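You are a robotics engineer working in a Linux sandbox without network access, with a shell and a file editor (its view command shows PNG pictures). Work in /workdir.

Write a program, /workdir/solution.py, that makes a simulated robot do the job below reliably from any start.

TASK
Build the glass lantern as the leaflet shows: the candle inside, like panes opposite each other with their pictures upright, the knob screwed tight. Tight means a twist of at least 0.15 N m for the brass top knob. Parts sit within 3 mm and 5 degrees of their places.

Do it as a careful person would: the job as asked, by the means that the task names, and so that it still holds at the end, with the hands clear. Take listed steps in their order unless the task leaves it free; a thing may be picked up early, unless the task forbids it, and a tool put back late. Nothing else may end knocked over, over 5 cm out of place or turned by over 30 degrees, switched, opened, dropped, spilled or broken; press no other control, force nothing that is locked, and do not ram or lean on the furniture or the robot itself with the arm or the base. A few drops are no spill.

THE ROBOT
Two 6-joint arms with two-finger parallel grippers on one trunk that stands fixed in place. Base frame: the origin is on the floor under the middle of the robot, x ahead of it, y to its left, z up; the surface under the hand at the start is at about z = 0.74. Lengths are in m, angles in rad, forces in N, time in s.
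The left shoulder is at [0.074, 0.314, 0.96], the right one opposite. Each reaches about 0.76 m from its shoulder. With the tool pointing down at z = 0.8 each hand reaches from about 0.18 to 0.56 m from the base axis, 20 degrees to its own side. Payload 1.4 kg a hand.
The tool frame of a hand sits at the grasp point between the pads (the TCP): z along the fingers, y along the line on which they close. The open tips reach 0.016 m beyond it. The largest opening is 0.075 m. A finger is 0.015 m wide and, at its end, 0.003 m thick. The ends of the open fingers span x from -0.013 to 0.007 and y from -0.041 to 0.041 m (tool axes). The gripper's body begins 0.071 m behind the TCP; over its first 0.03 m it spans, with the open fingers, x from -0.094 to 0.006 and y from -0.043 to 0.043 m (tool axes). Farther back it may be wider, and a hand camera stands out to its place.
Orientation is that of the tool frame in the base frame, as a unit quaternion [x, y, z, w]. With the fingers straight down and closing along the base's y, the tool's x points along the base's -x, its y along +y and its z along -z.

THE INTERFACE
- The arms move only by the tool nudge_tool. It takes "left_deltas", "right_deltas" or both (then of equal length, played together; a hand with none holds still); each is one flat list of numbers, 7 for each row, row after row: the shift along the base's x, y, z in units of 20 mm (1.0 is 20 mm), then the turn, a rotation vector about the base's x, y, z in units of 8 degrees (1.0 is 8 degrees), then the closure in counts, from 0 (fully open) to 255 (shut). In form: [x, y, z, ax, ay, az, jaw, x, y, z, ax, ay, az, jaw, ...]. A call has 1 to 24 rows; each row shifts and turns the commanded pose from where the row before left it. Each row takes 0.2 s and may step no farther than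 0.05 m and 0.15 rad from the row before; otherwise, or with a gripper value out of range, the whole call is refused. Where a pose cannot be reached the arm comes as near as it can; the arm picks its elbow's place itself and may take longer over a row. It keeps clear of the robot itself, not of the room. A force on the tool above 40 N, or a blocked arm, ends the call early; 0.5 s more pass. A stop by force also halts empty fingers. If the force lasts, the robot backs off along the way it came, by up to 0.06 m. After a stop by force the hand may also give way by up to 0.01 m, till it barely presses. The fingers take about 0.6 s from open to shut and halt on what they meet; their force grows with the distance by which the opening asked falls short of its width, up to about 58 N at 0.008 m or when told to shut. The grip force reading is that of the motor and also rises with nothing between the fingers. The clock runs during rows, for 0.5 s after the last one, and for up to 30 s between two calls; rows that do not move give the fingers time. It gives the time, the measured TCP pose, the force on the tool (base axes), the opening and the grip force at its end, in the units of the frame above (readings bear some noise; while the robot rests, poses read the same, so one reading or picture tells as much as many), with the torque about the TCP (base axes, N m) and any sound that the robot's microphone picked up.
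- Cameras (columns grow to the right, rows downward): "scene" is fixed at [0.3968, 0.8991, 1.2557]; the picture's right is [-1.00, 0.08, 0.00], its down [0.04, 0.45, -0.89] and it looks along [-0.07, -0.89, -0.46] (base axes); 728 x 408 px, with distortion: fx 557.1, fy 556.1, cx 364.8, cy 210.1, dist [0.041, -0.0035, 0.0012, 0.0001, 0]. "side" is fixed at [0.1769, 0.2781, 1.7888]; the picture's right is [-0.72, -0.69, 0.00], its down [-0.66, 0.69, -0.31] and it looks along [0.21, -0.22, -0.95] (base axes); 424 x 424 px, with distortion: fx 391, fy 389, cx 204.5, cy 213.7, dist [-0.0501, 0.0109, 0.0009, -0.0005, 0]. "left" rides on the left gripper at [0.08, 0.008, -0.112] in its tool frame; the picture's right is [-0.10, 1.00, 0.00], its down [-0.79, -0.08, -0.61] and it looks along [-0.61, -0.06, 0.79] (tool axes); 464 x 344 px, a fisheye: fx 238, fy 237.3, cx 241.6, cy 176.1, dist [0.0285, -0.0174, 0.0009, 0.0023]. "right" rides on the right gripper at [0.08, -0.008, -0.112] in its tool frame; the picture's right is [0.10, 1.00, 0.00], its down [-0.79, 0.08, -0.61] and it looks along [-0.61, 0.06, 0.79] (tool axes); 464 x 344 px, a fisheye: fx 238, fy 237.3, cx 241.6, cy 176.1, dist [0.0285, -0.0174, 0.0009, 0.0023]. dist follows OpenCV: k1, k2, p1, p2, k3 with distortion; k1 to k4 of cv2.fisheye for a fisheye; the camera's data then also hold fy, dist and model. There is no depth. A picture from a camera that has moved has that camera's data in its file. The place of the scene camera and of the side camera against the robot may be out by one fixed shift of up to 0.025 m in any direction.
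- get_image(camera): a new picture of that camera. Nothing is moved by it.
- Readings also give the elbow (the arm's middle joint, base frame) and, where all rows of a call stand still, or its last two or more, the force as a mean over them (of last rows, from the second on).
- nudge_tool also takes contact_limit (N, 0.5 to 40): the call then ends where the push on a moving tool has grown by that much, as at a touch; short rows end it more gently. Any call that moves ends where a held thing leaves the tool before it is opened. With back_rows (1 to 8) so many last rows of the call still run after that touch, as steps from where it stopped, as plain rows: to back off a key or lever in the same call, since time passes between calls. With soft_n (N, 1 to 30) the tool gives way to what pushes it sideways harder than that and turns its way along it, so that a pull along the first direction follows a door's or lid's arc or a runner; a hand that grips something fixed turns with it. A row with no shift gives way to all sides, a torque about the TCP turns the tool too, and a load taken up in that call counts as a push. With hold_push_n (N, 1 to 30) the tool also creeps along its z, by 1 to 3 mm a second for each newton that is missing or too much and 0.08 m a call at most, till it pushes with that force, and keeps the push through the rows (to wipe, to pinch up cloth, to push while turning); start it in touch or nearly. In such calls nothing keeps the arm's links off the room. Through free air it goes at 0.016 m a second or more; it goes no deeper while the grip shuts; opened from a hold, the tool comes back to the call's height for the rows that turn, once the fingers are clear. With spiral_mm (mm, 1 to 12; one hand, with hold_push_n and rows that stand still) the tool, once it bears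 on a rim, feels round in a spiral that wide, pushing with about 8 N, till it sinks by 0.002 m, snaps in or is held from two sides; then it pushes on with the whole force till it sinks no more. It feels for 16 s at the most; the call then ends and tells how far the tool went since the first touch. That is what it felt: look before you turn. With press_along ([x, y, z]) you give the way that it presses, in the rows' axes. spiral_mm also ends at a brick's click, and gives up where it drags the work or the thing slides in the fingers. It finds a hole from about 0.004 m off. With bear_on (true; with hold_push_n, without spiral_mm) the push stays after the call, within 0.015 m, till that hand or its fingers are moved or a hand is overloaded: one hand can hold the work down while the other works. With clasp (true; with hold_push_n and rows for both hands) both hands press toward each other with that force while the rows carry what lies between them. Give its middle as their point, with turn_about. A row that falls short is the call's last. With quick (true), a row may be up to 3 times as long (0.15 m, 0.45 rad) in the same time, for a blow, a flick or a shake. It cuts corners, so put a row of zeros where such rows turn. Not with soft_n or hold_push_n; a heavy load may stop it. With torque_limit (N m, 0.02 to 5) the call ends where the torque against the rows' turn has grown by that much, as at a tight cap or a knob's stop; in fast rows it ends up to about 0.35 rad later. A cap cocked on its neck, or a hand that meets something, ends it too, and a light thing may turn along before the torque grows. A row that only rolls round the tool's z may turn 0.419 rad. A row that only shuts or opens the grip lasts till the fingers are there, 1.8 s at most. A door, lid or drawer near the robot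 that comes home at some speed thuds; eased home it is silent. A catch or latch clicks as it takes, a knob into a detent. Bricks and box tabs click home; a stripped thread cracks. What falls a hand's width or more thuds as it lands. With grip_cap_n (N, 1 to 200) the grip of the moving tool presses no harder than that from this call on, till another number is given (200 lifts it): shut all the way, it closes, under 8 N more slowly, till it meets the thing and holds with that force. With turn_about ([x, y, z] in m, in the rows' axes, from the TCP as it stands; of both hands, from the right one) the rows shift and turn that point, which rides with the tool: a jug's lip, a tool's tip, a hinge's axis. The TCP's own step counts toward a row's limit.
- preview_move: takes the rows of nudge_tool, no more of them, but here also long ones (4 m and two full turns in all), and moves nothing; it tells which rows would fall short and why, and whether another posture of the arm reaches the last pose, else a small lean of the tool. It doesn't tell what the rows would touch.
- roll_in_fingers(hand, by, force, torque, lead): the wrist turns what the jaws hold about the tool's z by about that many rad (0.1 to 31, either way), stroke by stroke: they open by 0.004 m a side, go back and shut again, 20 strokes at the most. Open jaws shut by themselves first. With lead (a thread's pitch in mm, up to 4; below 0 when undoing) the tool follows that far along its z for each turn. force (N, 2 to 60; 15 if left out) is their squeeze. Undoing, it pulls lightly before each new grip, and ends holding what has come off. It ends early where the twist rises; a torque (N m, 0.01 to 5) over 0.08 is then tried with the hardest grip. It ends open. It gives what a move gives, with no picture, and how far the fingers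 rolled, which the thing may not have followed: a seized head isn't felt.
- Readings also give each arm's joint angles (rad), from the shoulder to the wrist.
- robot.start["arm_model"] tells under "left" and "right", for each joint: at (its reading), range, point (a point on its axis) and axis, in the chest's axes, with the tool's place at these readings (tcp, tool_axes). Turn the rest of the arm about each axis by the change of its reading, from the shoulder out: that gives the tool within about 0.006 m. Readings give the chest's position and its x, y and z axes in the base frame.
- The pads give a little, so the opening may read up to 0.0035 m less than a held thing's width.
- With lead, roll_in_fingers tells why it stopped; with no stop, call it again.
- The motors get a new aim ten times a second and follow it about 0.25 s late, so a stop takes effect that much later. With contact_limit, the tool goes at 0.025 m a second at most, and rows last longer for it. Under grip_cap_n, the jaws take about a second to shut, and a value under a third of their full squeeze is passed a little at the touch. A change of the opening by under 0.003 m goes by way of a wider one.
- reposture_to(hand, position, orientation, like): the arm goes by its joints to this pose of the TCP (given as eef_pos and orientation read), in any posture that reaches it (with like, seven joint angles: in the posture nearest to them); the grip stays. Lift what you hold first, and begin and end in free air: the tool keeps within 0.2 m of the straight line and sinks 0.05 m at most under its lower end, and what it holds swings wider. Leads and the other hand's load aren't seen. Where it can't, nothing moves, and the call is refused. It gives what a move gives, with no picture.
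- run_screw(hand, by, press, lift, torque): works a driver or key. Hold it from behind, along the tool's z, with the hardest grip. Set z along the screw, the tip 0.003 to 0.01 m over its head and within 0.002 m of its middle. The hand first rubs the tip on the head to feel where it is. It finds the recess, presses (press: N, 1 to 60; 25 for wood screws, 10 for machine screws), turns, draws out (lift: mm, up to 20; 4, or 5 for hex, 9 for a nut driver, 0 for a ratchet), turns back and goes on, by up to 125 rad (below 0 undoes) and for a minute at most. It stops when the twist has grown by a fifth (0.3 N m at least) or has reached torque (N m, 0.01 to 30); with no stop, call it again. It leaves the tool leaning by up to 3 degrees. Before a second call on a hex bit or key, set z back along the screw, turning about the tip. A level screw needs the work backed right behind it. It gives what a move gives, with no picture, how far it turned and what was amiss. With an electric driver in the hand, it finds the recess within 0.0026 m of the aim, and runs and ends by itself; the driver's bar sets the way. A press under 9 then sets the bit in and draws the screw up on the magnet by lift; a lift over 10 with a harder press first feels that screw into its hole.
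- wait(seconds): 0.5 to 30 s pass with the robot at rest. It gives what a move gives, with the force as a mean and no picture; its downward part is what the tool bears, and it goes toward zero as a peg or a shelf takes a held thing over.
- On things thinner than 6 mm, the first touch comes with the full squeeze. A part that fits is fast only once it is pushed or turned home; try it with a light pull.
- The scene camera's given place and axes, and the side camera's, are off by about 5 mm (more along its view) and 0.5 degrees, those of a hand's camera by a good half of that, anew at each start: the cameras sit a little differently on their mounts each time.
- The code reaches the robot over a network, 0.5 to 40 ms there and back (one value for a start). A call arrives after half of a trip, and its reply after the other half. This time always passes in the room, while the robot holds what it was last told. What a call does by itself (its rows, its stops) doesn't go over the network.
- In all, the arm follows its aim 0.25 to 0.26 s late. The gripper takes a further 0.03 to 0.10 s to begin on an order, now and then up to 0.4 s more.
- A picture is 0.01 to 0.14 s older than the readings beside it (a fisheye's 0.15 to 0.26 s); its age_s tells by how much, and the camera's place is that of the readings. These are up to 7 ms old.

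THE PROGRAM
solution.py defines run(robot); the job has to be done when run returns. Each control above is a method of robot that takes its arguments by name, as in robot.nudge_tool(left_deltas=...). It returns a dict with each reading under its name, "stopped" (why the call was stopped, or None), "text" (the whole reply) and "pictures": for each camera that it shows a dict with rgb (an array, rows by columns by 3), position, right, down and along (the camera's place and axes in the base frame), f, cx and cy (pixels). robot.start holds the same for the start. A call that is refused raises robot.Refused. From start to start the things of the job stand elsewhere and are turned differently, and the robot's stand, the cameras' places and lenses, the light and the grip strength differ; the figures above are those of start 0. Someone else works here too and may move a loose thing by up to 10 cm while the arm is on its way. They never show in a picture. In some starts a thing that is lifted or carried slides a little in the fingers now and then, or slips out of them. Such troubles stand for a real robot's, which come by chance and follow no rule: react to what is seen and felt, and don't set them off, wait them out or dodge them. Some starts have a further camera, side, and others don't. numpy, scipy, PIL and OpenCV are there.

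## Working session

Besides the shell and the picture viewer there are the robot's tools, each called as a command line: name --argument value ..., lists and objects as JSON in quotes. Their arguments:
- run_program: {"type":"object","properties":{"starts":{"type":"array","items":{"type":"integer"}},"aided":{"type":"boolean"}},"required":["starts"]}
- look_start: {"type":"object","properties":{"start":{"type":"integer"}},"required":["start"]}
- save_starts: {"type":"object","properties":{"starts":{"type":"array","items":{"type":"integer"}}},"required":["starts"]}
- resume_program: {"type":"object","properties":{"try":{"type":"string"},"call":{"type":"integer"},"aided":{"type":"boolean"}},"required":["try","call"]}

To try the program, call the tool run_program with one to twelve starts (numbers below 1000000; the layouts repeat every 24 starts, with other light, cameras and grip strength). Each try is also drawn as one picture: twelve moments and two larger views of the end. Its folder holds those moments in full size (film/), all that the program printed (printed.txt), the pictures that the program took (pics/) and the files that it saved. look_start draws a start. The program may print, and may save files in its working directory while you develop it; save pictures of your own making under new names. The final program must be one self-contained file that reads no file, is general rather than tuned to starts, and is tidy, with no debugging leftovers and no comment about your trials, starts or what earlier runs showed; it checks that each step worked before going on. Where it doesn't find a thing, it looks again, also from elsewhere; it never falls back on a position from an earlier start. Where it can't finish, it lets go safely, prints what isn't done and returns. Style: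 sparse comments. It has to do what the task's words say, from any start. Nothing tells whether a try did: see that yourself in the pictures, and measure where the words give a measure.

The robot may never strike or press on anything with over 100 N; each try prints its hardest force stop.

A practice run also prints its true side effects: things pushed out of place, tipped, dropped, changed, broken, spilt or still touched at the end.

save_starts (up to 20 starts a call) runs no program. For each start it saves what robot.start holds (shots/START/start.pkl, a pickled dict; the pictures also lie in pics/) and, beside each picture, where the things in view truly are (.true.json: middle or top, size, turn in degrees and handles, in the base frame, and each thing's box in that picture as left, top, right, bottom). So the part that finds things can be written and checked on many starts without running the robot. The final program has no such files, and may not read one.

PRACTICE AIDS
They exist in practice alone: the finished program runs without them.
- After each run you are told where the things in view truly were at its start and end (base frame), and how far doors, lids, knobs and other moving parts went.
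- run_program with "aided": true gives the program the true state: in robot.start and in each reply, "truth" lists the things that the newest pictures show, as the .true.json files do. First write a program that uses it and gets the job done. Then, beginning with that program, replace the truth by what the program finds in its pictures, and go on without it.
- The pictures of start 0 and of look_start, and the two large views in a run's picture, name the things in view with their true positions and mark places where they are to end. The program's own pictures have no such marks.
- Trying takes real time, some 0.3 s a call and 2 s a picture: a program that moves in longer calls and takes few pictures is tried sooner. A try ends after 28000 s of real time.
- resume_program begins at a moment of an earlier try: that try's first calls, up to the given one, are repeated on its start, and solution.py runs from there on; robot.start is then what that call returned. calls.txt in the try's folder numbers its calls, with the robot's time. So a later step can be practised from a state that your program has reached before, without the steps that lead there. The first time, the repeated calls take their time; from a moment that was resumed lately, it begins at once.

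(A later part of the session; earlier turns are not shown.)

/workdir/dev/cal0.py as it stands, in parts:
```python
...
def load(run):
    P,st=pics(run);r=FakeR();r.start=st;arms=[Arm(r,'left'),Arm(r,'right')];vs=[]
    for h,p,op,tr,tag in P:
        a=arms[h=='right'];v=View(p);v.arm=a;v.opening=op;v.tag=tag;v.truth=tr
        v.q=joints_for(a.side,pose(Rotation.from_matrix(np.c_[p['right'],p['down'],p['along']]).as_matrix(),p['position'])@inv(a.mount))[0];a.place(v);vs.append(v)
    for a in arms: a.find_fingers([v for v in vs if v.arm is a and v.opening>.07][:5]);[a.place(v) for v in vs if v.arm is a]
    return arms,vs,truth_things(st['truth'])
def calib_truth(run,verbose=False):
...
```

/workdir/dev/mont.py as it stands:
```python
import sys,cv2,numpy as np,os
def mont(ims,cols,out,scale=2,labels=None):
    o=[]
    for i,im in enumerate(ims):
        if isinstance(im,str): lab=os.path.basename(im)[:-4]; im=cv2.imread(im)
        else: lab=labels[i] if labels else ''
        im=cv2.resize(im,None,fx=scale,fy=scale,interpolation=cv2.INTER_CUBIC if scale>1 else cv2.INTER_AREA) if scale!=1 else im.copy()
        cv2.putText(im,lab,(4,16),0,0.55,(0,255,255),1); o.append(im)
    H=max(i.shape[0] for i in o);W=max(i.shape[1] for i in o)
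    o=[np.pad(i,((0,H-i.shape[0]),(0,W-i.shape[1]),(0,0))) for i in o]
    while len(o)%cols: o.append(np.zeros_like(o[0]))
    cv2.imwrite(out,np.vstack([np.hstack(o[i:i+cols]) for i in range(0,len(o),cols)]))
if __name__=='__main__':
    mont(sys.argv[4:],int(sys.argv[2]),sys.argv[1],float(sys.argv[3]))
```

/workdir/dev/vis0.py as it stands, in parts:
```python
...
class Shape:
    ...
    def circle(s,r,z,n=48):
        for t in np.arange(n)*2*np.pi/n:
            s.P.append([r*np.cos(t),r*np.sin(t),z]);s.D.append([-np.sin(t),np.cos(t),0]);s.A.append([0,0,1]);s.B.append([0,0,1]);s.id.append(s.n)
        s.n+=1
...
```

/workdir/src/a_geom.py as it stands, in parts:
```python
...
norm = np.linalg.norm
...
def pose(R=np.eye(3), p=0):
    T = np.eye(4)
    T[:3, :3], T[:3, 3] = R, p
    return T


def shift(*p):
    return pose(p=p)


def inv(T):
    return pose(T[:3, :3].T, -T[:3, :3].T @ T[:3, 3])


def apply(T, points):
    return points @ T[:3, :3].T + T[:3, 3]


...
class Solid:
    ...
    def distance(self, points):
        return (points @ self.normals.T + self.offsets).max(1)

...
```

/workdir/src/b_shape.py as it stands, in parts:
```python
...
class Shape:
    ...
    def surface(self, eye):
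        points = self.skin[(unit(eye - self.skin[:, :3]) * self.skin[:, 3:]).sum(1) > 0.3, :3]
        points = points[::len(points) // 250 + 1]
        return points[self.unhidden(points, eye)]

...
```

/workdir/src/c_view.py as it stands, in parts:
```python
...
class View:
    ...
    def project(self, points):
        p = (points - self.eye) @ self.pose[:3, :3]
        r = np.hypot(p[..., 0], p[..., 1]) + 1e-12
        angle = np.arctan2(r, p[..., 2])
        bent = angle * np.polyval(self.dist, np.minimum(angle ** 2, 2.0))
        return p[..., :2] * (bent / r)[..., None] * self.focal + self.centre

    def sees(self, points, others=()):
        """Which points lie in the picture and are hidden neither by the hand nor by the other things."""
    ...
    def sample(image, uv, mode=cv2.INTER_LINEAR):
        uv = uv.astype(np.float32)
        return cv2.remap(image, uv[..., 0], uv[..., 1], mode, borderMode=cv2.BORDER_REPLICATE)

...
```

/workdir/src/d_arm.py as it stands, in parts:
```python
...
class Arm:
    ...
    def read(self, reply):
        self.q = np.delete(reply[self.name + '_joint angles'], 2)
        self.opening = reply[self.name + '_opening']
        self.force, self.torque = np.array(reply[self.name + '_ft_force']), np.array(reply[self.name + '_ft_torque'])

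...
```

View /workdir/v/a.png

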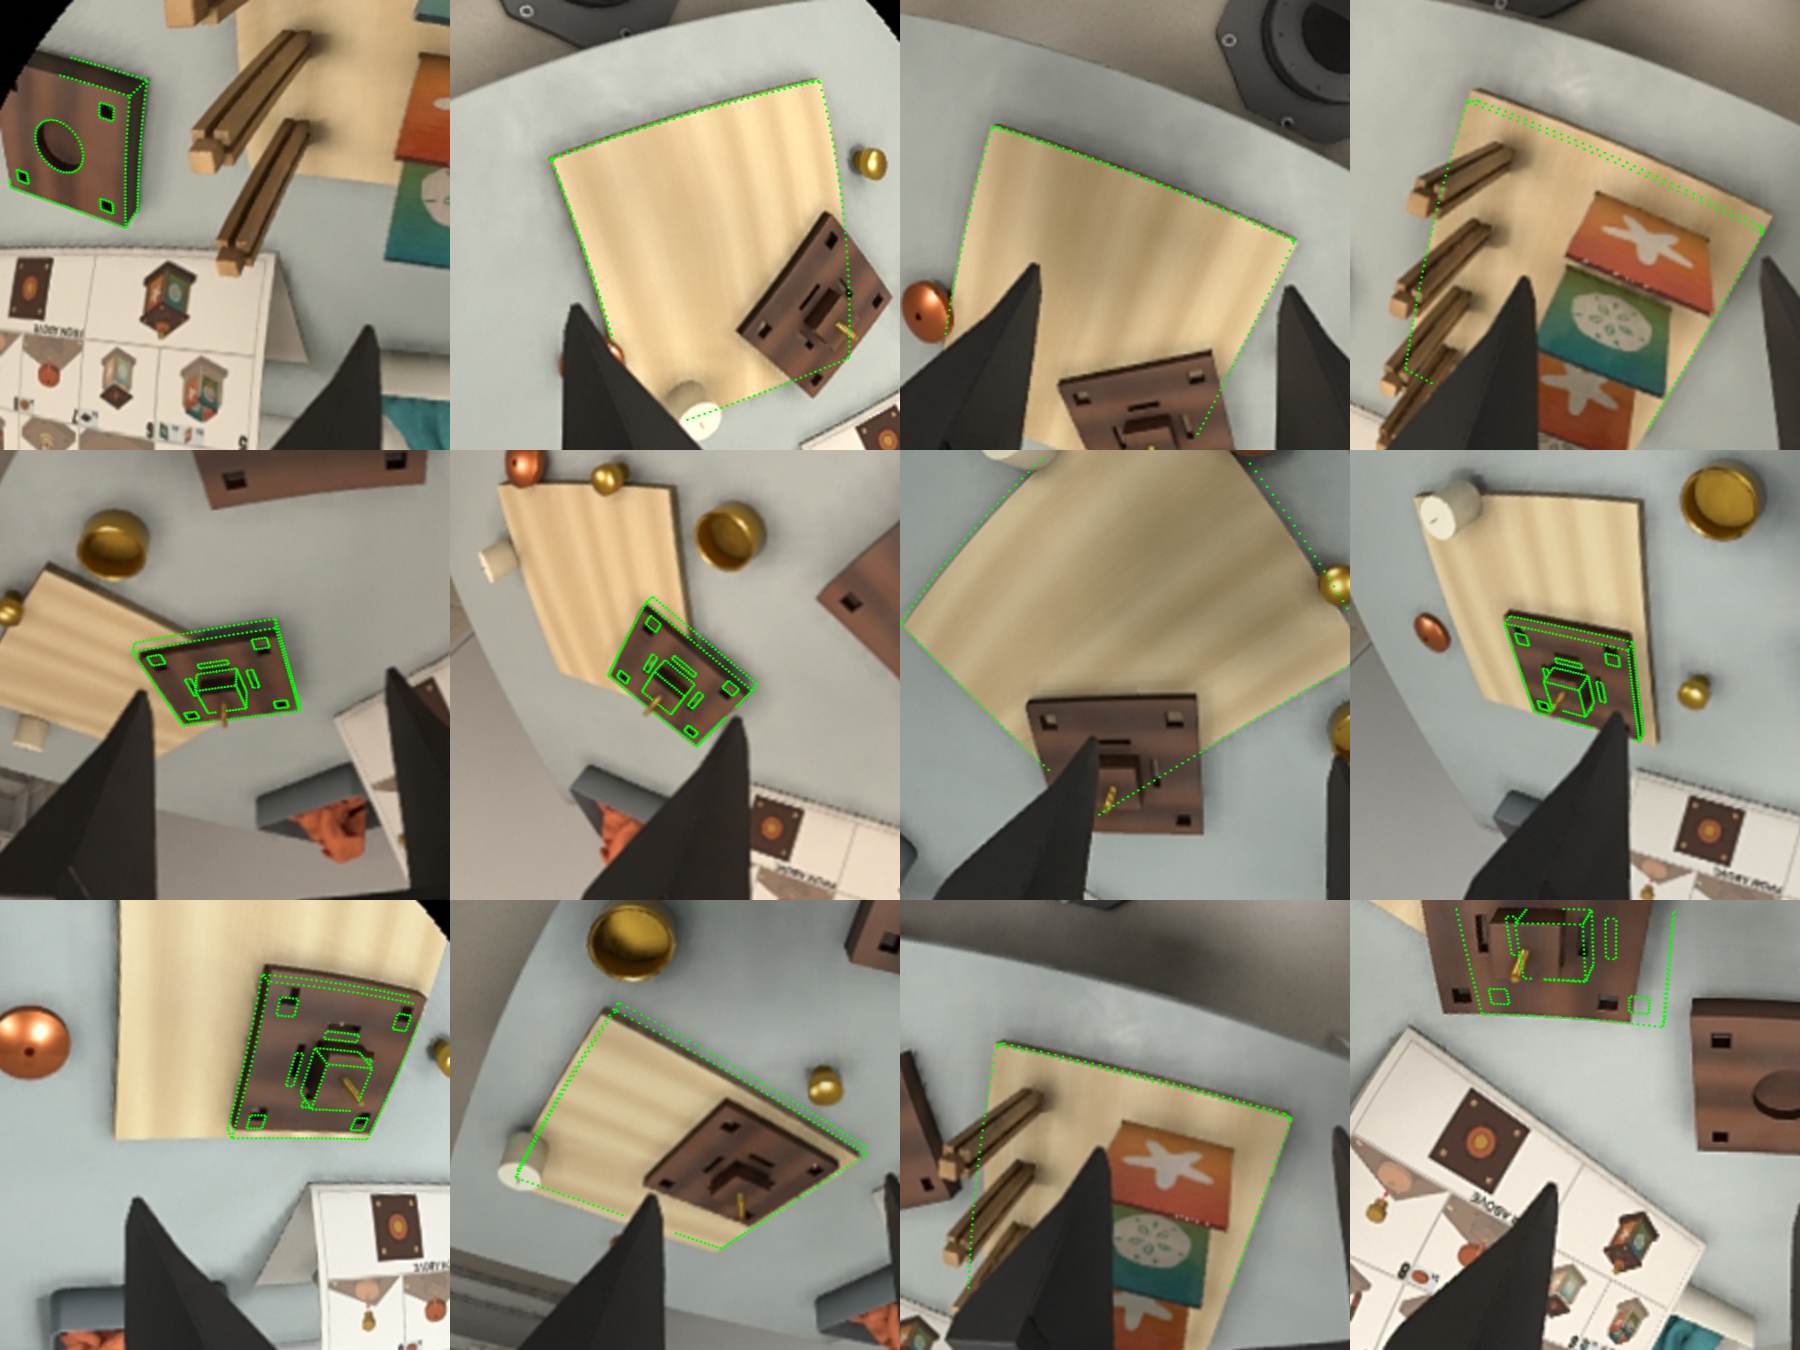

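```bash
cd /workdir; cat > /tmp/col.py <<'E'
__name__='x';exec(open('/workdir/dev/cal0.py').read())
S={};refs=[]
for s in (24,25,26,27,28,29,30,32,33,34,35):
    arms,vs,things,cal=calib_truth(f'006_start{s}')
    pl=things[0];off=cal.marks[pl.mark][0][:3,3]-pl.pose[:3,3]
    for t in things: t.pose=shift(*off)@t.pose
    bx=[t for t in things if t.name=='rack'][0].pose[:3,3]
    G=np.array([(x,y,.74) for x in np.arange(bx[0]-.17,bx[0]+.16,.012) for y in np.arange(bx[1]-.8,bx[1]+.2,.012)])
    G=G[np.min([t.shape.solids[0].distance(apply(inv(t.pose),G)) for t in things],0)>.012]
    F=np.array([(x,y,.74) for x in np.arange(bx[0]-.30,bx[0]-.24,.012) for y in np.arange(bx[1]-.8,bx[1]+.2,.012) if x>.16])
    for i,v in enumerate(vs):
        im=cv2.GaussianBlur(v.rgb.astype(np.float32),(0,0),.8);sm=lambda P:v.sample(im,v.project(P)[None])[0] if len(P) else np.zeros((0,3))
        tb=sm(G[v.sees(G,things)])
        if len(tb)<30: continue
        ref=np.median(tb,0);refs.append(np.r_[s,i,ref]);add=lambda n,c:S.setdefault(n,[]).append(np.c_[c,np.tile(ref,(len(c),1))])
        add('table',tb[::5])
        if len(F): add('floor',sm(F[v.sees(F,things)]))
        add('finger',im[200:240:4,150:175:4].reshape(-1,3)[::4])
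        for t in things:
            if norm(v.eye-t.pose[:3,3])>.5: continue
            oth=[o for o in things if o is not t]
            T=t.pose
            if t.name not in('rack','board'):
                f=max((Fit([v],t.shape,T,[.005]*3+[.03 if t.tilt==0 else .2]*2+[.03],4,oth,seed=shift(a,b,0)@T) for a,b in((0,0),(.005,0),(-.005,0),(0,.005),(0,-.005))),key=lambda f:f.match)
                if f.match<.65 or f.count<25: continue
                T=f.pose
            P=apply(T,t.shape.surface(apply(inv(T),v.eye)));P=P[v.sees(P,oth)]
            if len(P)<3: continue
            hull=cv2.convexHull(v.project(apply(T,t.shape.solids[-1 if t.name=='knob' else 0].points)).astype(np.float32));d=np.array([cv2.pointPolygonTest(hull,tuple(map(float,p)),True) for p in v.project(P)])
            add(t.shape.colour,sm(P[d>(8 if t.name in('rack','board') else 2)]))
pickle.dump(({k:np.vstack(v) for k,v in S.items()},np.array(refs)),open('/tmp/col.pkl','wb'))
E
time python /tmp/col.py; cat > /tmp/col2.py <<'E'
import pickle,numpy as np,cv2
np.set_printoptions(precision=3,suppress=True,linewidth=200)
S,refs=pickle.load(open('/tmp/col.pkl','rb'))
for s in np.unique(refs[:,0]):
    for h in (0,1):
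        r=refs[(refs[:,0]==s)&(refs[:,1]//8==h)][:,2:];L=np.log(r);print(int(s),h,r[:,1].min().round(),r[:,1].max().round(),'rg',(L[:,0]-L[:,1]).mean().round(3),(L[:,0]-L[:,1]).std().round(3),'gb',(L[:,1]-L[:,2]).mean().round(3),(L[:,1]-L[:,2]).std().round(3),end=' | ' if h==0 else '\n')
col={'table':(128,128,128),'floor':(255,128,0),'finger':(0,0,0),'dark':(0,0,128),'wood':(0,100,180),'board':(0,220,220),'brass':(0,160,0),'copper':(0,0,255),'wax':(255,0,255),'orange':(128,128,255),'green':(200,200,0)}
A=np.full((900,1800,3),255,np.uint8)
for k,(n,c) in enumerate(S.items()):
    L=np.log(c[:,:3]+12)-np.log(c[:,3:]+12);a=L[:,0]-L[:,1];b=L[:,1]-L[:,2];l=L[:,1];print(n,len(c),np.percentile(np.c_[a,b,l],[3,50,97],axis=0).T.ravel())
    for j in np.random.default_rng(0).permutation(len(c))[:1500]:
        cv2.circle(A,(int(200+a[j]*700),int(750-b[j]*500)),1,col[n],-1);cv2.circle(A,(int(1100+(a[j]+b[j])*400),int(250-l[j]*330)),1,col[n],-1)
    cv2.putText(A,n,(10,20+20*k),0,.6,col[n],2)
cv2.imwrite('/workdir/v/a.png',A)
E
python /tmp/col2.py
```

```text
24 0 146.0 182.0 rg 0.002 0.003 gb 0.079 0.006 | 24 1 164.0 198.0 rg -0.01 0.002 gb 0.065 0.001
25 0 157.0 188.0 rg 0.023 0.005 gb 0.08 0.002 | 25 1 146.0 180.0 rg -0.044 0.002 gb 0.038 0.002
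26 0 162.0 187.0 rg -0.032 0.004 gb 0.042 0.005 | 26 1 172.0 213.0 rg -0.051 0.006 gb 0.021 0.003
27 0 159.0 184.0 rg -0.06 0.009 gb 0.029 0.021 | 27 1 234.0 255.0 rg -0.021 0.012 gb 0.032 0.015
28 0 160.0 191.0 rg 0.0 0.003 gb 0.045 0.007 | 28 1 170.0 198.0 rg -0.02 0.005 gb 0.046 0.014
29 0 169.0 194.0 rg -0.021 0.002 gb 0.043 0.003 | 29 1 164.0 184.0 rg -0.031 0.004 gb 0.035 0.003
30 0 156.0 187.0 rg -0.008 0.002 gb 0.054 0.002 | 30 1 164.0 195.0 rg -0.012 0.003 gb 0.045 0.002
32 0 139.0 155.0 rg -0.018 0.002 gb 0.053 0.005 | 32 1 165.0 202.0 rg -0.018 0.002 gb 0.045 0.001
33 0 153.0 187.0 rg -0.034 0.005 gb 0.052 0.011 | 33 1 154.0 198.0 rg 0.029 0.002 gb 0.087 0.002
34 0 138.0 195.0 rg 0.002 0.001 gb 0.053 0.004 | 34 1 178.0 191.0 rg 0.03 0.001 gb 0.098 0.002
35 0 168.0 207.0 rg -0.025 0.002 gb 0.047 0.002 | 35 1 158.0 209.0 rg -0.037 0.008 gb 0.039 0.024
table 15394 [-0.012 -0.001  0.053 -0.015 -0.001  0.055 -0.275 -0.     0.111]
floor 13246 [ 0.029  0.078  0.098 -0.025  0.056  0.089 -1.652 -0.387 -0.159]
finger 3168 [ 0.017  0.054  0.089 -0.017  0.021  0.066 -1.505 -1.233 -0.149]
wood 5616 [ 0.217  0.266  0.319  0.249  0.325  0.391 -0.963 -0.665 -0.314]
green 6876 [-0.666 -0.095  0.197 -0.063  0.088  0.515 -0.864 -0.404 -0.017]
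orange 6270 [ 0.079  0.476  0.762  0.052  0.399  0.651 -0.991 -0.635 -0.033]
brass 5010 [ 0.051  0.28   0.483  0.229  0.871  1.479 -1.336 -0.581  0.221]
board 12318 [ 0.036  0.144  0.227  0.147  0.204  0.27  -0.646  0.03   0.2  ]
dark 22316 [ 0.182  0.278  0.355  0.061  0.13   0.248 -1.558 -0.773 -0.529]
wax 3322 [-0.021  0.055  0.113 -0.016  0.074  0.173 -0.422  0.227  0.384]
copper 2220 [ 0.133  0.598  0.688  0.193  0.474  0.538 -1.115 -0.78   0.086]
real	2m22.479s
user	2m21.461s
sys	0m0.197s
```

View /workdir/v/a.png

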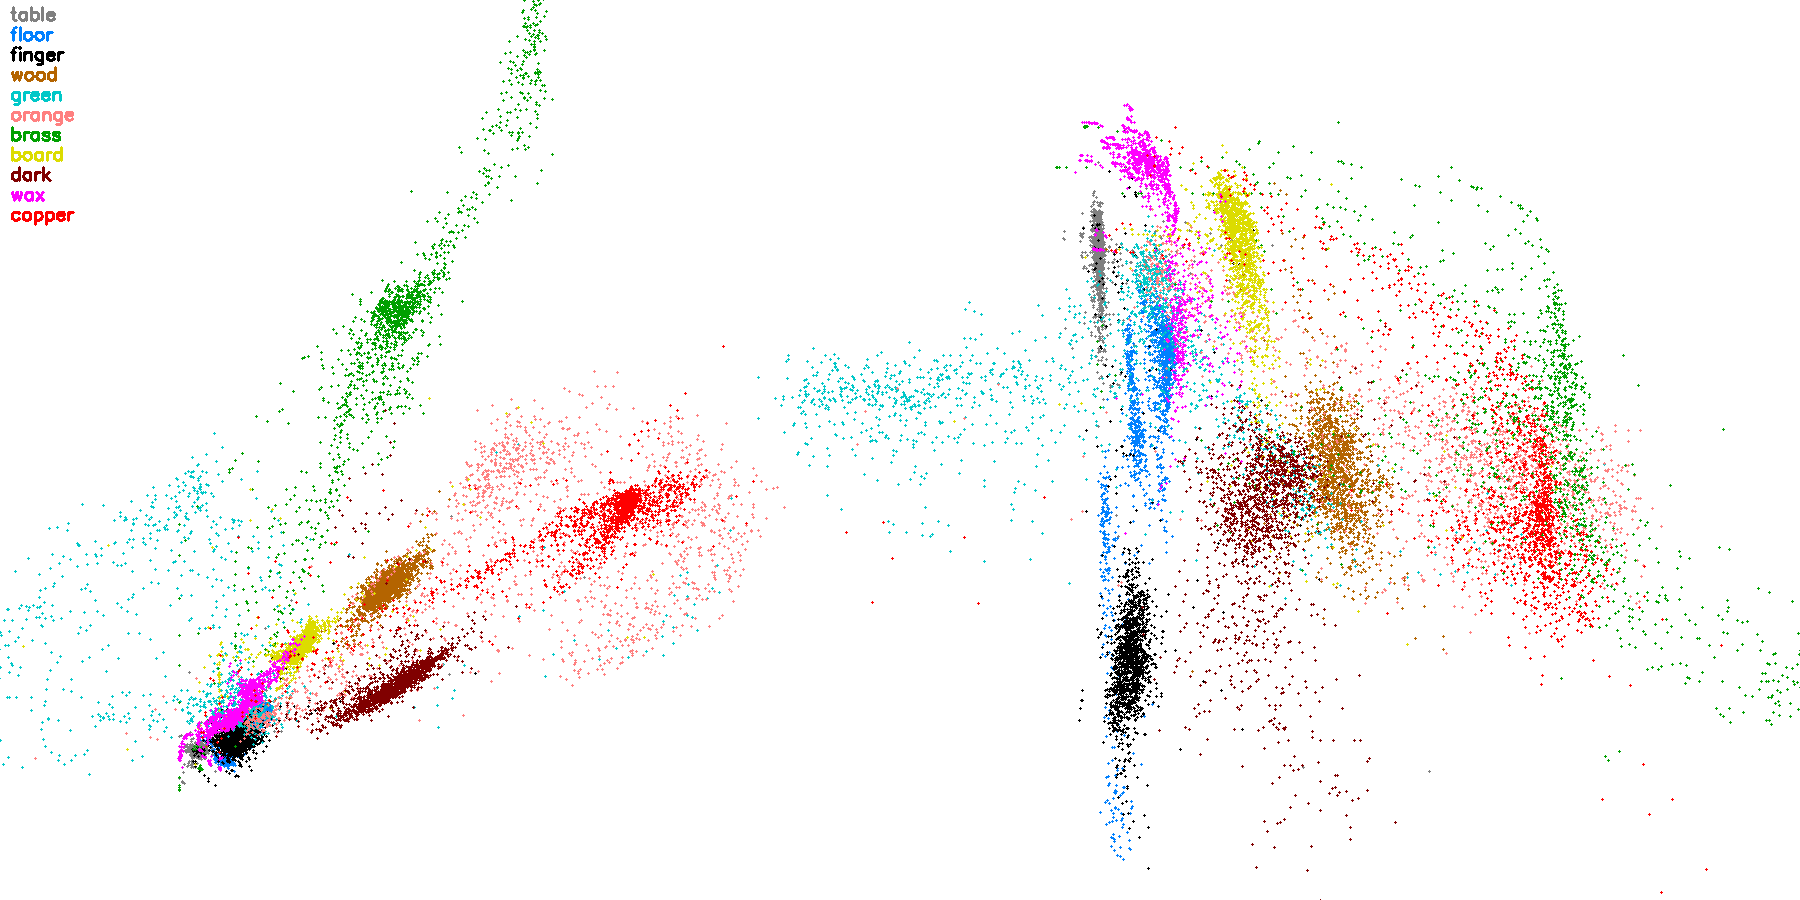

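```bash
cd /workdir; python dev/mont.py v/a.png 4 1 $(ls runs/006_start27/pics/*right.png | grep -v 000_ | sort); python - <<'E'
import pickle,numpy as np
for s in range(24):
    st=pickle.load(open(f'/workdir/shots/{s}/start.pkl','rb'));print(s,[(int(np.percentile(st['pictures'][h]['rgb'][...,1],90)),round(float((st['pictures'][h]['rgb'].max(2)>250).mean()),2)) for h in('left','right')],end='; ')
E
```

```text
0 [(176, 0.0), (184, 0.0)]; 1 [(207, 0.08), (202, 0.0)]; 2 [(183, 0.0), (195, 0.01)]; 3 [(184, 0.0), (204, 0.0)]; 4 [(185, 0.0), (199, 0.02)]; 5 [(188, 0.01), (188, 0.0)]; 6 [(168, 0.0), (188, 0.0)]; 7 [(154, 0.0), (188, 0.0)]; 8 [(188, 0.0), (210, 0.04)]; 9 [(190, 0.02), (193, 0.0)]; 10 [(180, 0.0), (168, 0.0)]; 11 [(186, 0.0), (192, 0.0)]; 12 [(199, 0.0), (208, 0.02)]; 13 [(174, 0.0), (202, 0.0)]; 14 [(180, 0.0), (195, 0.01)]; 15 [(205, 0.02), (195, 0.02)]; 16 [(202, 0.03), (201, 0.01)]; 17 [(211, 0.02), (189, 0.0)]; 18 [(170, 0.0), (180, 0.0)]; 19 [(177, 0.0), (203, 0.01)]; 20 [(188, 0.0), (200, 0.0)]; 21 [(169, 0.0), (193, 0.0)]; 22 [(204, 0.02), (181, 0.0)]; 23 [(176, 0.0), (195, 0.0)]; 
```

View /workdir/v/a.png

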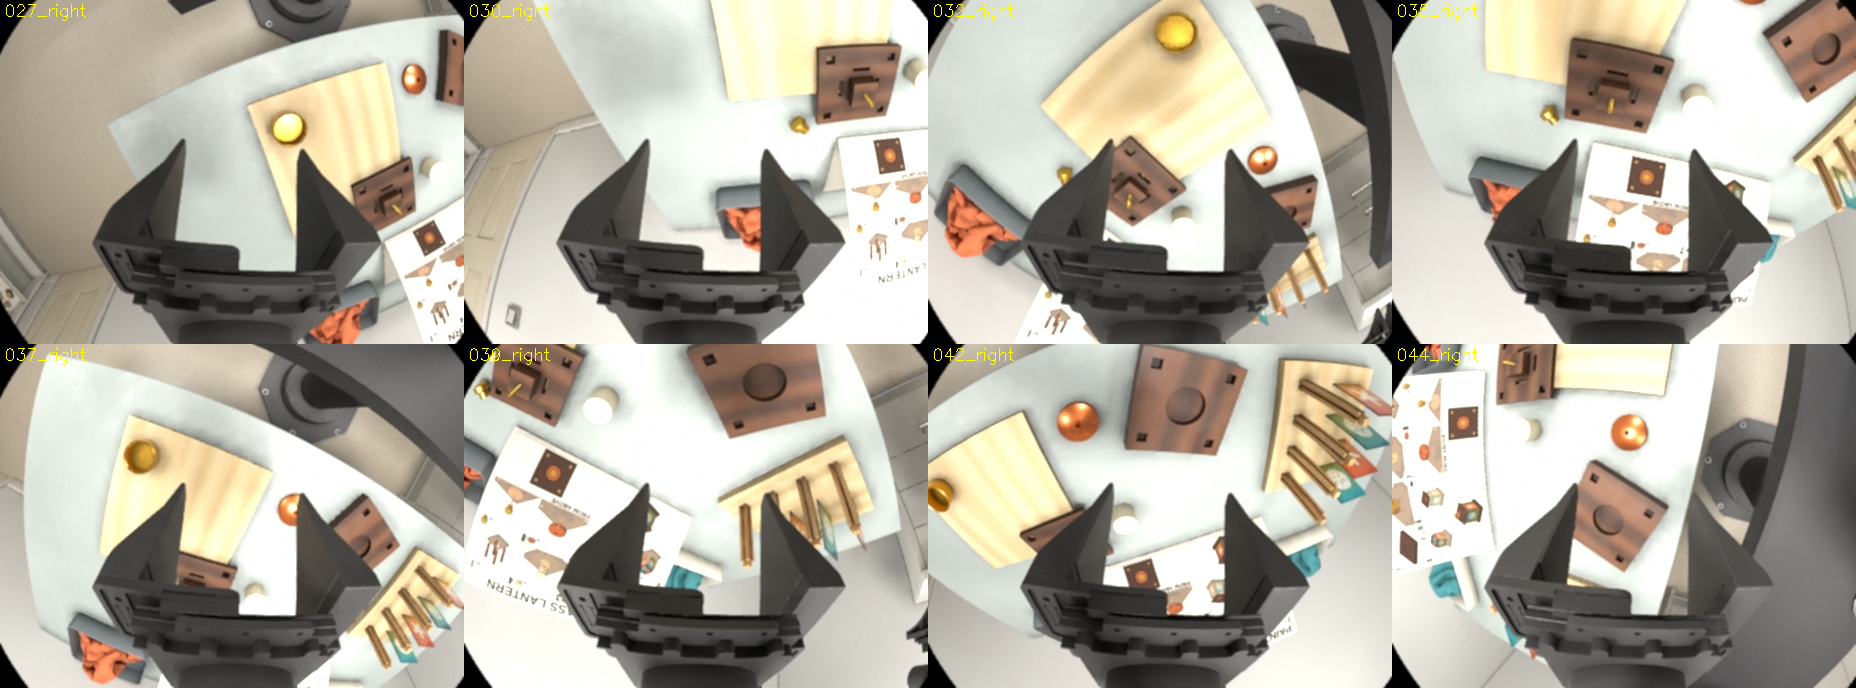

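```bash
cd /workdir; ls; ls src dev runs; cat src/a_geom.py src/b_shape.py
```

```text
dev
pics
runs
shots
solution.py
src
start0
v
dev:
cal0.py
e1.py
e2.py
e3.py
e4.py
harness.py
kin.py
lib.py
mont.py
pfit.py
vis0.py
xbase.py

runs:
003_start0
004_start11
004_start14
004_start23
004_start9
005_start3
006_start24
006_start25
006_start26
006_start27
006_start28
006_start29
006_start30
006_start31
006_start32
006_start33
006_start34
006_start35

src:
a_geom.py
b_shape.py
c_view.py
d_arm.py
e_calib.py
"""Builds the glass lantern: cup, candle, posts, panes, roof, cowl and knob."""
import itertools

import cv2
import numpy as np
from scipy.spatial import ConvexHull
from scipy.spatial.transform import Rotation

# ---------------------------------------------------------------- geometry

X, Y, Z = np.eye(3)
DOWN = np.diag([-1.0, 1.0, -1.0])
TABLE = 0.74
rad = np.radians
norm = np.linalg.norm


class Trouble(Exception):
    """A step that did not work out."""


def rx(a):
    c, s = np.cos(a), np.sin(a)
    return np.array([[1, 0, 0], [0, c, -s], [0, s, c]])


def ry(a):
    c, s = np.cos(a), np.sin(a)
    return np.array([[c, 0, s], [0, 1, 0], [-s, 0, c]])


def rz(a):
    c, s = np.cos(a), np.sin(a)
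    return np.array([[c, -s, 0], [s, c, 0], [0, 0, 1]])


def rot(v):
    return cv2.Rodrigues(np.array(v, float))[0]


def rotvec(R):
    return Rotation.from_matrix(R).as_rotvec()


def skew(v):
    return np.array([[0, -v[2], v[1]], [v[2], 0, -v[0]], [-v[1], v[0], 0]])


def unit(v):
    return v / (norm(v, axis=-1, keepdims=True) + 1e-12)


def pose(R=np.eye(3), p=0):
    T = np.eye(4)
    T[:3, :3], T[:3, 3] = R, p
    return T


def shift(*p):
    return pose(p=p)


def inv(T):
    return pose(T[:3, :3].T, -T[:3, :3].T @ T[:3, 3])


def apply(T, points):
    return points @ T[:3, :3].T + T[:3, 3]


def twist(x):
    return pose(rot(x[3:]), x[:3])


def untwist(T):
    return np.r_[T[:3, 3], rotvec(T[:3, :3])]


def adjoint(T):
    A = np.zeros((6, 6))
    A[:3, :3] = A[3:, 3:] = T[:3, :3]
    A[:3, 3:] = skew(T[:3, 3]) @ T[:3, :3]
    return A


def blend(A, B, t):
    turn = rotvec(B[:3, :3] @ A[:3, :3].T)
    return pose(rot(t * turn) @ A[:3, :3], A[:3, 3] + t * (B[:3, 3] - A[:3, 3]))


def lean(T):
    return np.arccos(np.clip(T[2, 2], -1, 1))


def heading(T):
    return np.arctan2(T[1, 0] - T[0, 1], T[0, 0] + T[1, 1])


def corners(lo, hi):
    return np.array(list(itertools.product(*zip(lo, hi))), float)


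class Solid:
    """A convex body, kept as its bounding planes."""

    def __init__(self, points):
        self.points = np.array(points, float)
        planes = np.unique(ConvexHull(self.points).equations.round(6), axis=0)
        self.normals, self.offsets = planes[:, :3], planes[:, 3]

    def distance(self, points):
        return (points @ self.normals.T + self.offsets).max(1)

    def hides(self, points, eye, grow):
        start = points @ self.normals.T + self.offsets - grow
        end = self.normals @ eye + self.offsets - grow
        t = start / (start - end + 1e-12)
        enter = np.where(start > end, t, 0).max(1).clip(0)
        leave = np.where(start < end, t, 1).min(1).clip(None, 1)
        return enter < leave


# ---------------------------------------------------------------- kinematics

UPPER, FORE, FORE_ANGLE = 0.264, np.hypot(0.245, 0.06), np.arctan2(0.06, 0.245)
WRIST = np.array([0.044, 0, 0.1663])
LOWEST = np.array([-2.583, -1.536, 0.035, -1.536, 0.035, -2.059])
HIGHEST = np.array([3.019, 2.059, 3.054, 1.536, 3.107, 2.059])


def chain(side, q):
    """Joint points, joint axes and tool pose; side is 1 for the left arm, -1 for the right."""
    R = rz(-side * q[0])
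    base = np.array([0.06, 0.3 * side, 0.96])
    shoulder = base + 0.02 * R[:, 0]
    elbow = shoulder + R @ ry(q[1]) @ [0, 0, UPPER]
    pitch = elbow + R @ ry(q[1] + q[2] - np.pi / 2) @ [0.245, 0, 0.06]
    P = R @ ry(q[1] + q[2] + q[3] - np.pi)
    wrist = pitch - 0.074 * P[:, 2]
    Q = P @ rx(side * (q[4] - np.pi / 2))
    tool = Q @ rz(side * q[5]) @ DOWN
    axes = np.array([-side * Z, R[:, 1], R[:, 1], R[:, 1], side * P[:, 0], side * Q[:, 2]])
    return np.array([base, shoulder, elbow, pitch, wrist, wrist]), axes, pose(tool, wrist + tool @ WRIST)


def joints_for(side, T):
    """Joint angles for a tool pose, and how far they keep from the arm's limits."""
    R = T[:3, :3]
    w = T[:3, 3] - R @ WRIST - [0.06, 0.3 * side, 0.96]
    yaw = np.arctan2(w[1], w[0])
    M = rz(-yaw) @ R @ DOWN
    phi = np.arctan2(M[0, 2], M[2, 2])
    r, z = np.hypot(w[0], w[1]) - 0.02 + 0.074 * np.sin(phi), w[2] + 0.074 * np.cos(phi)
    span = np.hypot(r, z)
    bend = np.arccos(min(1, max(-1, (span ** 2 - UPPER ** 2 - FORE ** 2) / (2 * UPPER * FORE))))
    lift = np.arctan2(r, z) - np.arctan2(FORE * np.sin(bend), UPPER + FORE * np.cos(bend))
    q = np.array([-side * yaw, lift, bend + FORE_ANGLE, phi + np.pi - lift - bend - FORE_ANGLE,
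                  np.pi / 2 - side * np.arcsin(min(1, max(-1, M[1, 2]))), side * np.arctan2(M[1, 0], M[1, 1])])
    return q, min((q - LOWEST).min(), (HIGHEST - q).min(), 10 * (UPPER + FORE - span))


def sag_torques(side, q):
    points, axes, tool = chain(side, q)
    places = np.array([points[1:3].mean(0), points[2:4].mean(0), points[4], apply(tool, np.array([-0.04, 0, -0.11]))])
    carried = np.array([[0, 0, 0, 0], [1.4, 1, 0.5, 1], [0, 1, 0.5, 1], [0, 0, 0.5, 1], [0, 0, 0, 1], [0, 0, 0, 1]])
    lever = carried @ places - carried.sum(1)[:, None] * points
    return 9.81 * (axes[:, 1] * lever[:, 0] - axes[:, 0] * lever[:, 1])


# ---------------------------------------------------------------- shapes

class Shape:
    """Edges, skin and convex bodies of a part, with z along its upright axis."""

    def __init__(self, colour, folds):
        self.colour, self.folds = colour, folds
        self.edges, self.skin = np.zeros((0, 13)), np.zeros((0, 6))
        self.solids, self.cones = [], []

    def line(self, a, b, face, other=None, step=0.004, sharp=True):
        """An edge between two faces; one that is not sharp shows only as an outline."""
        a, b = np.array(a, float), np.array(b, float)
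        count = max(2, round(norm(b - a) / step))
        trim = min(0.0015 / norm(b - a), 0.25)
        rest = np.r_[unit(b - a), face, face if other is None else other, sharp]
        self.edges = np.vstack([self.edges] + [np.r_[a + t * (b - a), rest] for t in np.linspace(trim, 1 - trim, count)])

    def box(self, lo, hi, step=0.004, drawn=True):
        lo, hi = np.array(lo, float), np.array(hi, float)
        self.solids.append(Solid(corners(lo, hi)))
        axes = np.eye(3)
        for i, j, k in ((0, 1, 2), (1, 2, 0), (2, 0, 1)):
            across = [np.linspace(lo[n], hi[n], 2 * max(2, int((hi[n] - lo[n]) / 0.008)) + 1)[1::2] for n in (j, k)]
            for side, level in ((-1, lo[i]), (1, hi[i])):
                points = [np.r_[level * axes[i] + u * axes[j] + v * axes[k], side * axes[i]] for u, v in itertools.product(*across)]
                self.skin = np.vstack([self.skin, points])
            for a, b in itertools.product((-1, 1), repeat=2) if drawn else ():
                p = (hi if a > 0 else lo) * axes[j] + (hi if b > 0 else lo) * axes[k]
                self.line(p + lo * axes[i], p + hi * axes[i], a * axes[j], b * axes[k], step)

    def opening(self, x, y, z, a, b):
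        rim = [(x - a, y - b, z), (x + a, y - b, z), (x + a, y + b, z), (x - a, y + b, z)]
        for i in range(4):
            self.line(rim[i - 1], rim[i], Z, step=0.003)

    def ring(self, r, z, below=(0, 1), above=(0, 1), sharp=True):
        count = int(np.clip(2 * np.pi * r / 0.003, 12, 48))
        rows = [np.r_[R @ [r, 0, z], R @ Y, R @ [below[0], 0, below[1]], R @ [above[0], 0, above[1]], sharp]
                for R in map(rz, np.arange(count) * 2 * np.pi / count)]
        self.edges = np.vstack([self.edges, rows])

    def lathe(self, profile, sharp):
        """A convex turned body from (radius, height) pairs; sharp lists the pairs that are creases."""
        profile = np.array(profile, float)
        along = unit(np.diff(profile, axis=0))
        faces = np.vstack([[0, -1], along[:, ::-1] * [1, -1], [0, 1]])
        spokes = [rz(a) for a in np.arange(16) * np.pi / 8]
        self.solids.append(Solid([R @ [r, 0, z] for r, z in profile for R in spokes]))
        for i, (r, z) in enumerate(profile):
            self.ring(r, z, faces[i], faces[i + 1], i in sharp)
        self.cones += [(a, b, n) for a, b, n in zip(profile, profile[1:], faces[1:]) if norm(b - a) > 0.004]
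        closed = np.vstack([[0, profile[0, 1]], profile, [0, profile[-1, 1]]])
        for a, b, n in zip(closed, closed[1:], faces):
            count = max(1, round(norm(b - a) / 0.007))
            for r, z in a + np.outer(np.arange(count) + 0.5, b - a) / count:
                self.skin = np.vstack([self.skin] + [np.r_[R @ [r, 0, z], R @ [n[0], 0, n[1]]] for R in spokes])

    def unhidden(self, points, eye):
        return ~np.any([solid.hides(points, eye, -3e-4) for solid in self.solids] + [np.zeros(len(points))], axis=0)

    def contour(self, eye):
        """Points and directions of the edges that show from the eye."""
        sight = unit(eye - self.edges[:, :3])
        facing = np.c_[(sight * self.edges[:, 6:9]).sum(1), (sight * self.edges[:, 9:12]).sum(1)]
        rows = [self.edges[(facing.max(1) > 0.03) & ((self.edges[:, 12] > 0) | (facing.min(1) < 0.03)), :6]]
        for a, b, n in self.cones:
            cosine = (n[0] * a[0] - n[1] * (eye[2] - a[1])) / (n[0] * np.hypot(*eye[:2]) + 1e-12)
            for side in (-1, 1) if abs(cosine) < 0.97 else ():
                R = rz(np.arctan2(eye[1], eye[0]) + side * np.arccos(cosine))
                start, span = R @ [a[0], 0, a[1]], R @ [b[0] - a[0], 0, b[1] - a[1]]
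                count = round(norm(span) / 0.0025)
                rows += [np.r_[start + span * (k + 0.5) / count, unit(span)] for k in range(count)]
        rows = np.vstack(rows)
        rows = rows[self.unhidden(rows[:, :3], eye)]
        return rows[:, :3], rows[:, 3:]

    def surface(self, eye):
        points = self.skin[(unit(eye - self.skin[:, :3]) * self.skin[:, 3:]).sum(1) > 0.3, :3]
        points = points[::len(points) // 250 + 1]
        return points[self.unhidden(points, eye)]

    @property
    def hull(self):
        return np.vstack([solid.points for solid in self.solids])


def plinth_shape(foot=0.0016, half=0.07, hole=0.0068, recess=0.0268):
    shape = Shape('dark', 4)
    shape.box((-half, -half, foot), (half, half, 0.026))
    shape.ring(recess, 0.026)
    for x, y in itertools.product((-0.05, 0.05), repeat=2):
        shape.opening(x, y, 0.026, hole, hole)
    return shape


def roof_shape():
    shape = Shape('dark', 4)
    shape.box((-0.067, -0.067, 0.0009), (0.067, 0.067, 0.012))
    shape.box((-0.0199, -0.0199, 0.012), (0.0199, 0.0199, 0.032), step=0.003)
    shape.box((-0.003, -0.003, 0.032), (0.003, 0.003, 0.058), drawn=False)
    for x, y in itertools.product((-0.05, 0.05), repeat=2):
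        shape.opening(x, y, 0.012, 0.0068, 0.0068)
    for side in (-0.0312, 0.0312):
        shape.opening(side, 0, 0.012, 0.0032, 0.0146)
        shape.opening(0, side, 0.012, 0.0146, 0.0032)
    return shape


def post_shape():
    shape = Shape('wood', 4)
    half, groove, tenon = 0.0089, 0.0023, 0.0057
    shape.box((-half, -half, 0), (half, half, 0.12), drawn=False)
    for R in map(rz, np.arange(4) * np.pi / 2):
        shape.line(R @ [half, half, 0], R @ [half, half, 0.12], R @ X, R @ Y, step=0.006)
        for side in (-1, 1):
            shape.line(R @ [half, side * groove, 0], R @ [half, side * groove, 0.12], R @ X, step=0.006)
            for z, end in ((0, -Z), (0.12, Z)):
                shape.line(R @ [half, side * groove, z], R @ [half, side * half, z], R @ X, end, step=0.002)
        for z, end in ((-0.0107, -Z), (0.1307, Z)):
            shape.line(R @ [tenon, -0.005, z], R @ [tenon, 0.005, z], R @ X, end, step=0.002, sharp=False)
    shape.box((-tenon, -tenon, -0.0107), (tenon, tenon, 0.1307), drawn=False)
    return shape


def pane_shape(colour, half=0.044, height=0.118, thick=0.0015):
    shape = Shape(colour, 2)
    shape.box((-half, -thick, 0), (half, thick, height))
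    return shape


def board_shape(height, half_x=0.135, half_y=0.12):
    shape = Shape('board', 2)
    shape.box((-half_x, -half_y, 0.001), (half_x, half_y, height), step=0.006)
    return shape


def cup_shape(r=0.026, height=0.0232, bore=0.023):
    shape = Shape('brass', 24)
    shape.lathe([(r, 0), (r, height)], sharp=[0, 1])
    shape.ring(bore, height)
    return shape


def candle_shape(r=0.0203, height=0.033):
    shape = Shape('wax', 24)
    shape.lathe([(r, 0), (r, height)], sharp=[0, 1])
    return shape


def cowl_shape(r=0.028, rim=0.0092, flat=0.008, height=0.016, bore=0.0037):
    shape = Shape('copper', 24)
    shape.lathe([(r, 0), (r, rim), (flat, height)], sharp=[0, 1])
    shape.ring(bore, height)
    return shape


def knob_shape(neck=0.008, chin=0.012, r=0.014, brow=0.023, dome=0.009, height=0.0275):
    shape = Shape('brass', 24)
    shape.lathe([(neck, 0), (neck, chin)], sharp=[0])
    shape.lathe([(r, chin), (r, brow), (dome, height)], sharp=[0])
    return shape
```

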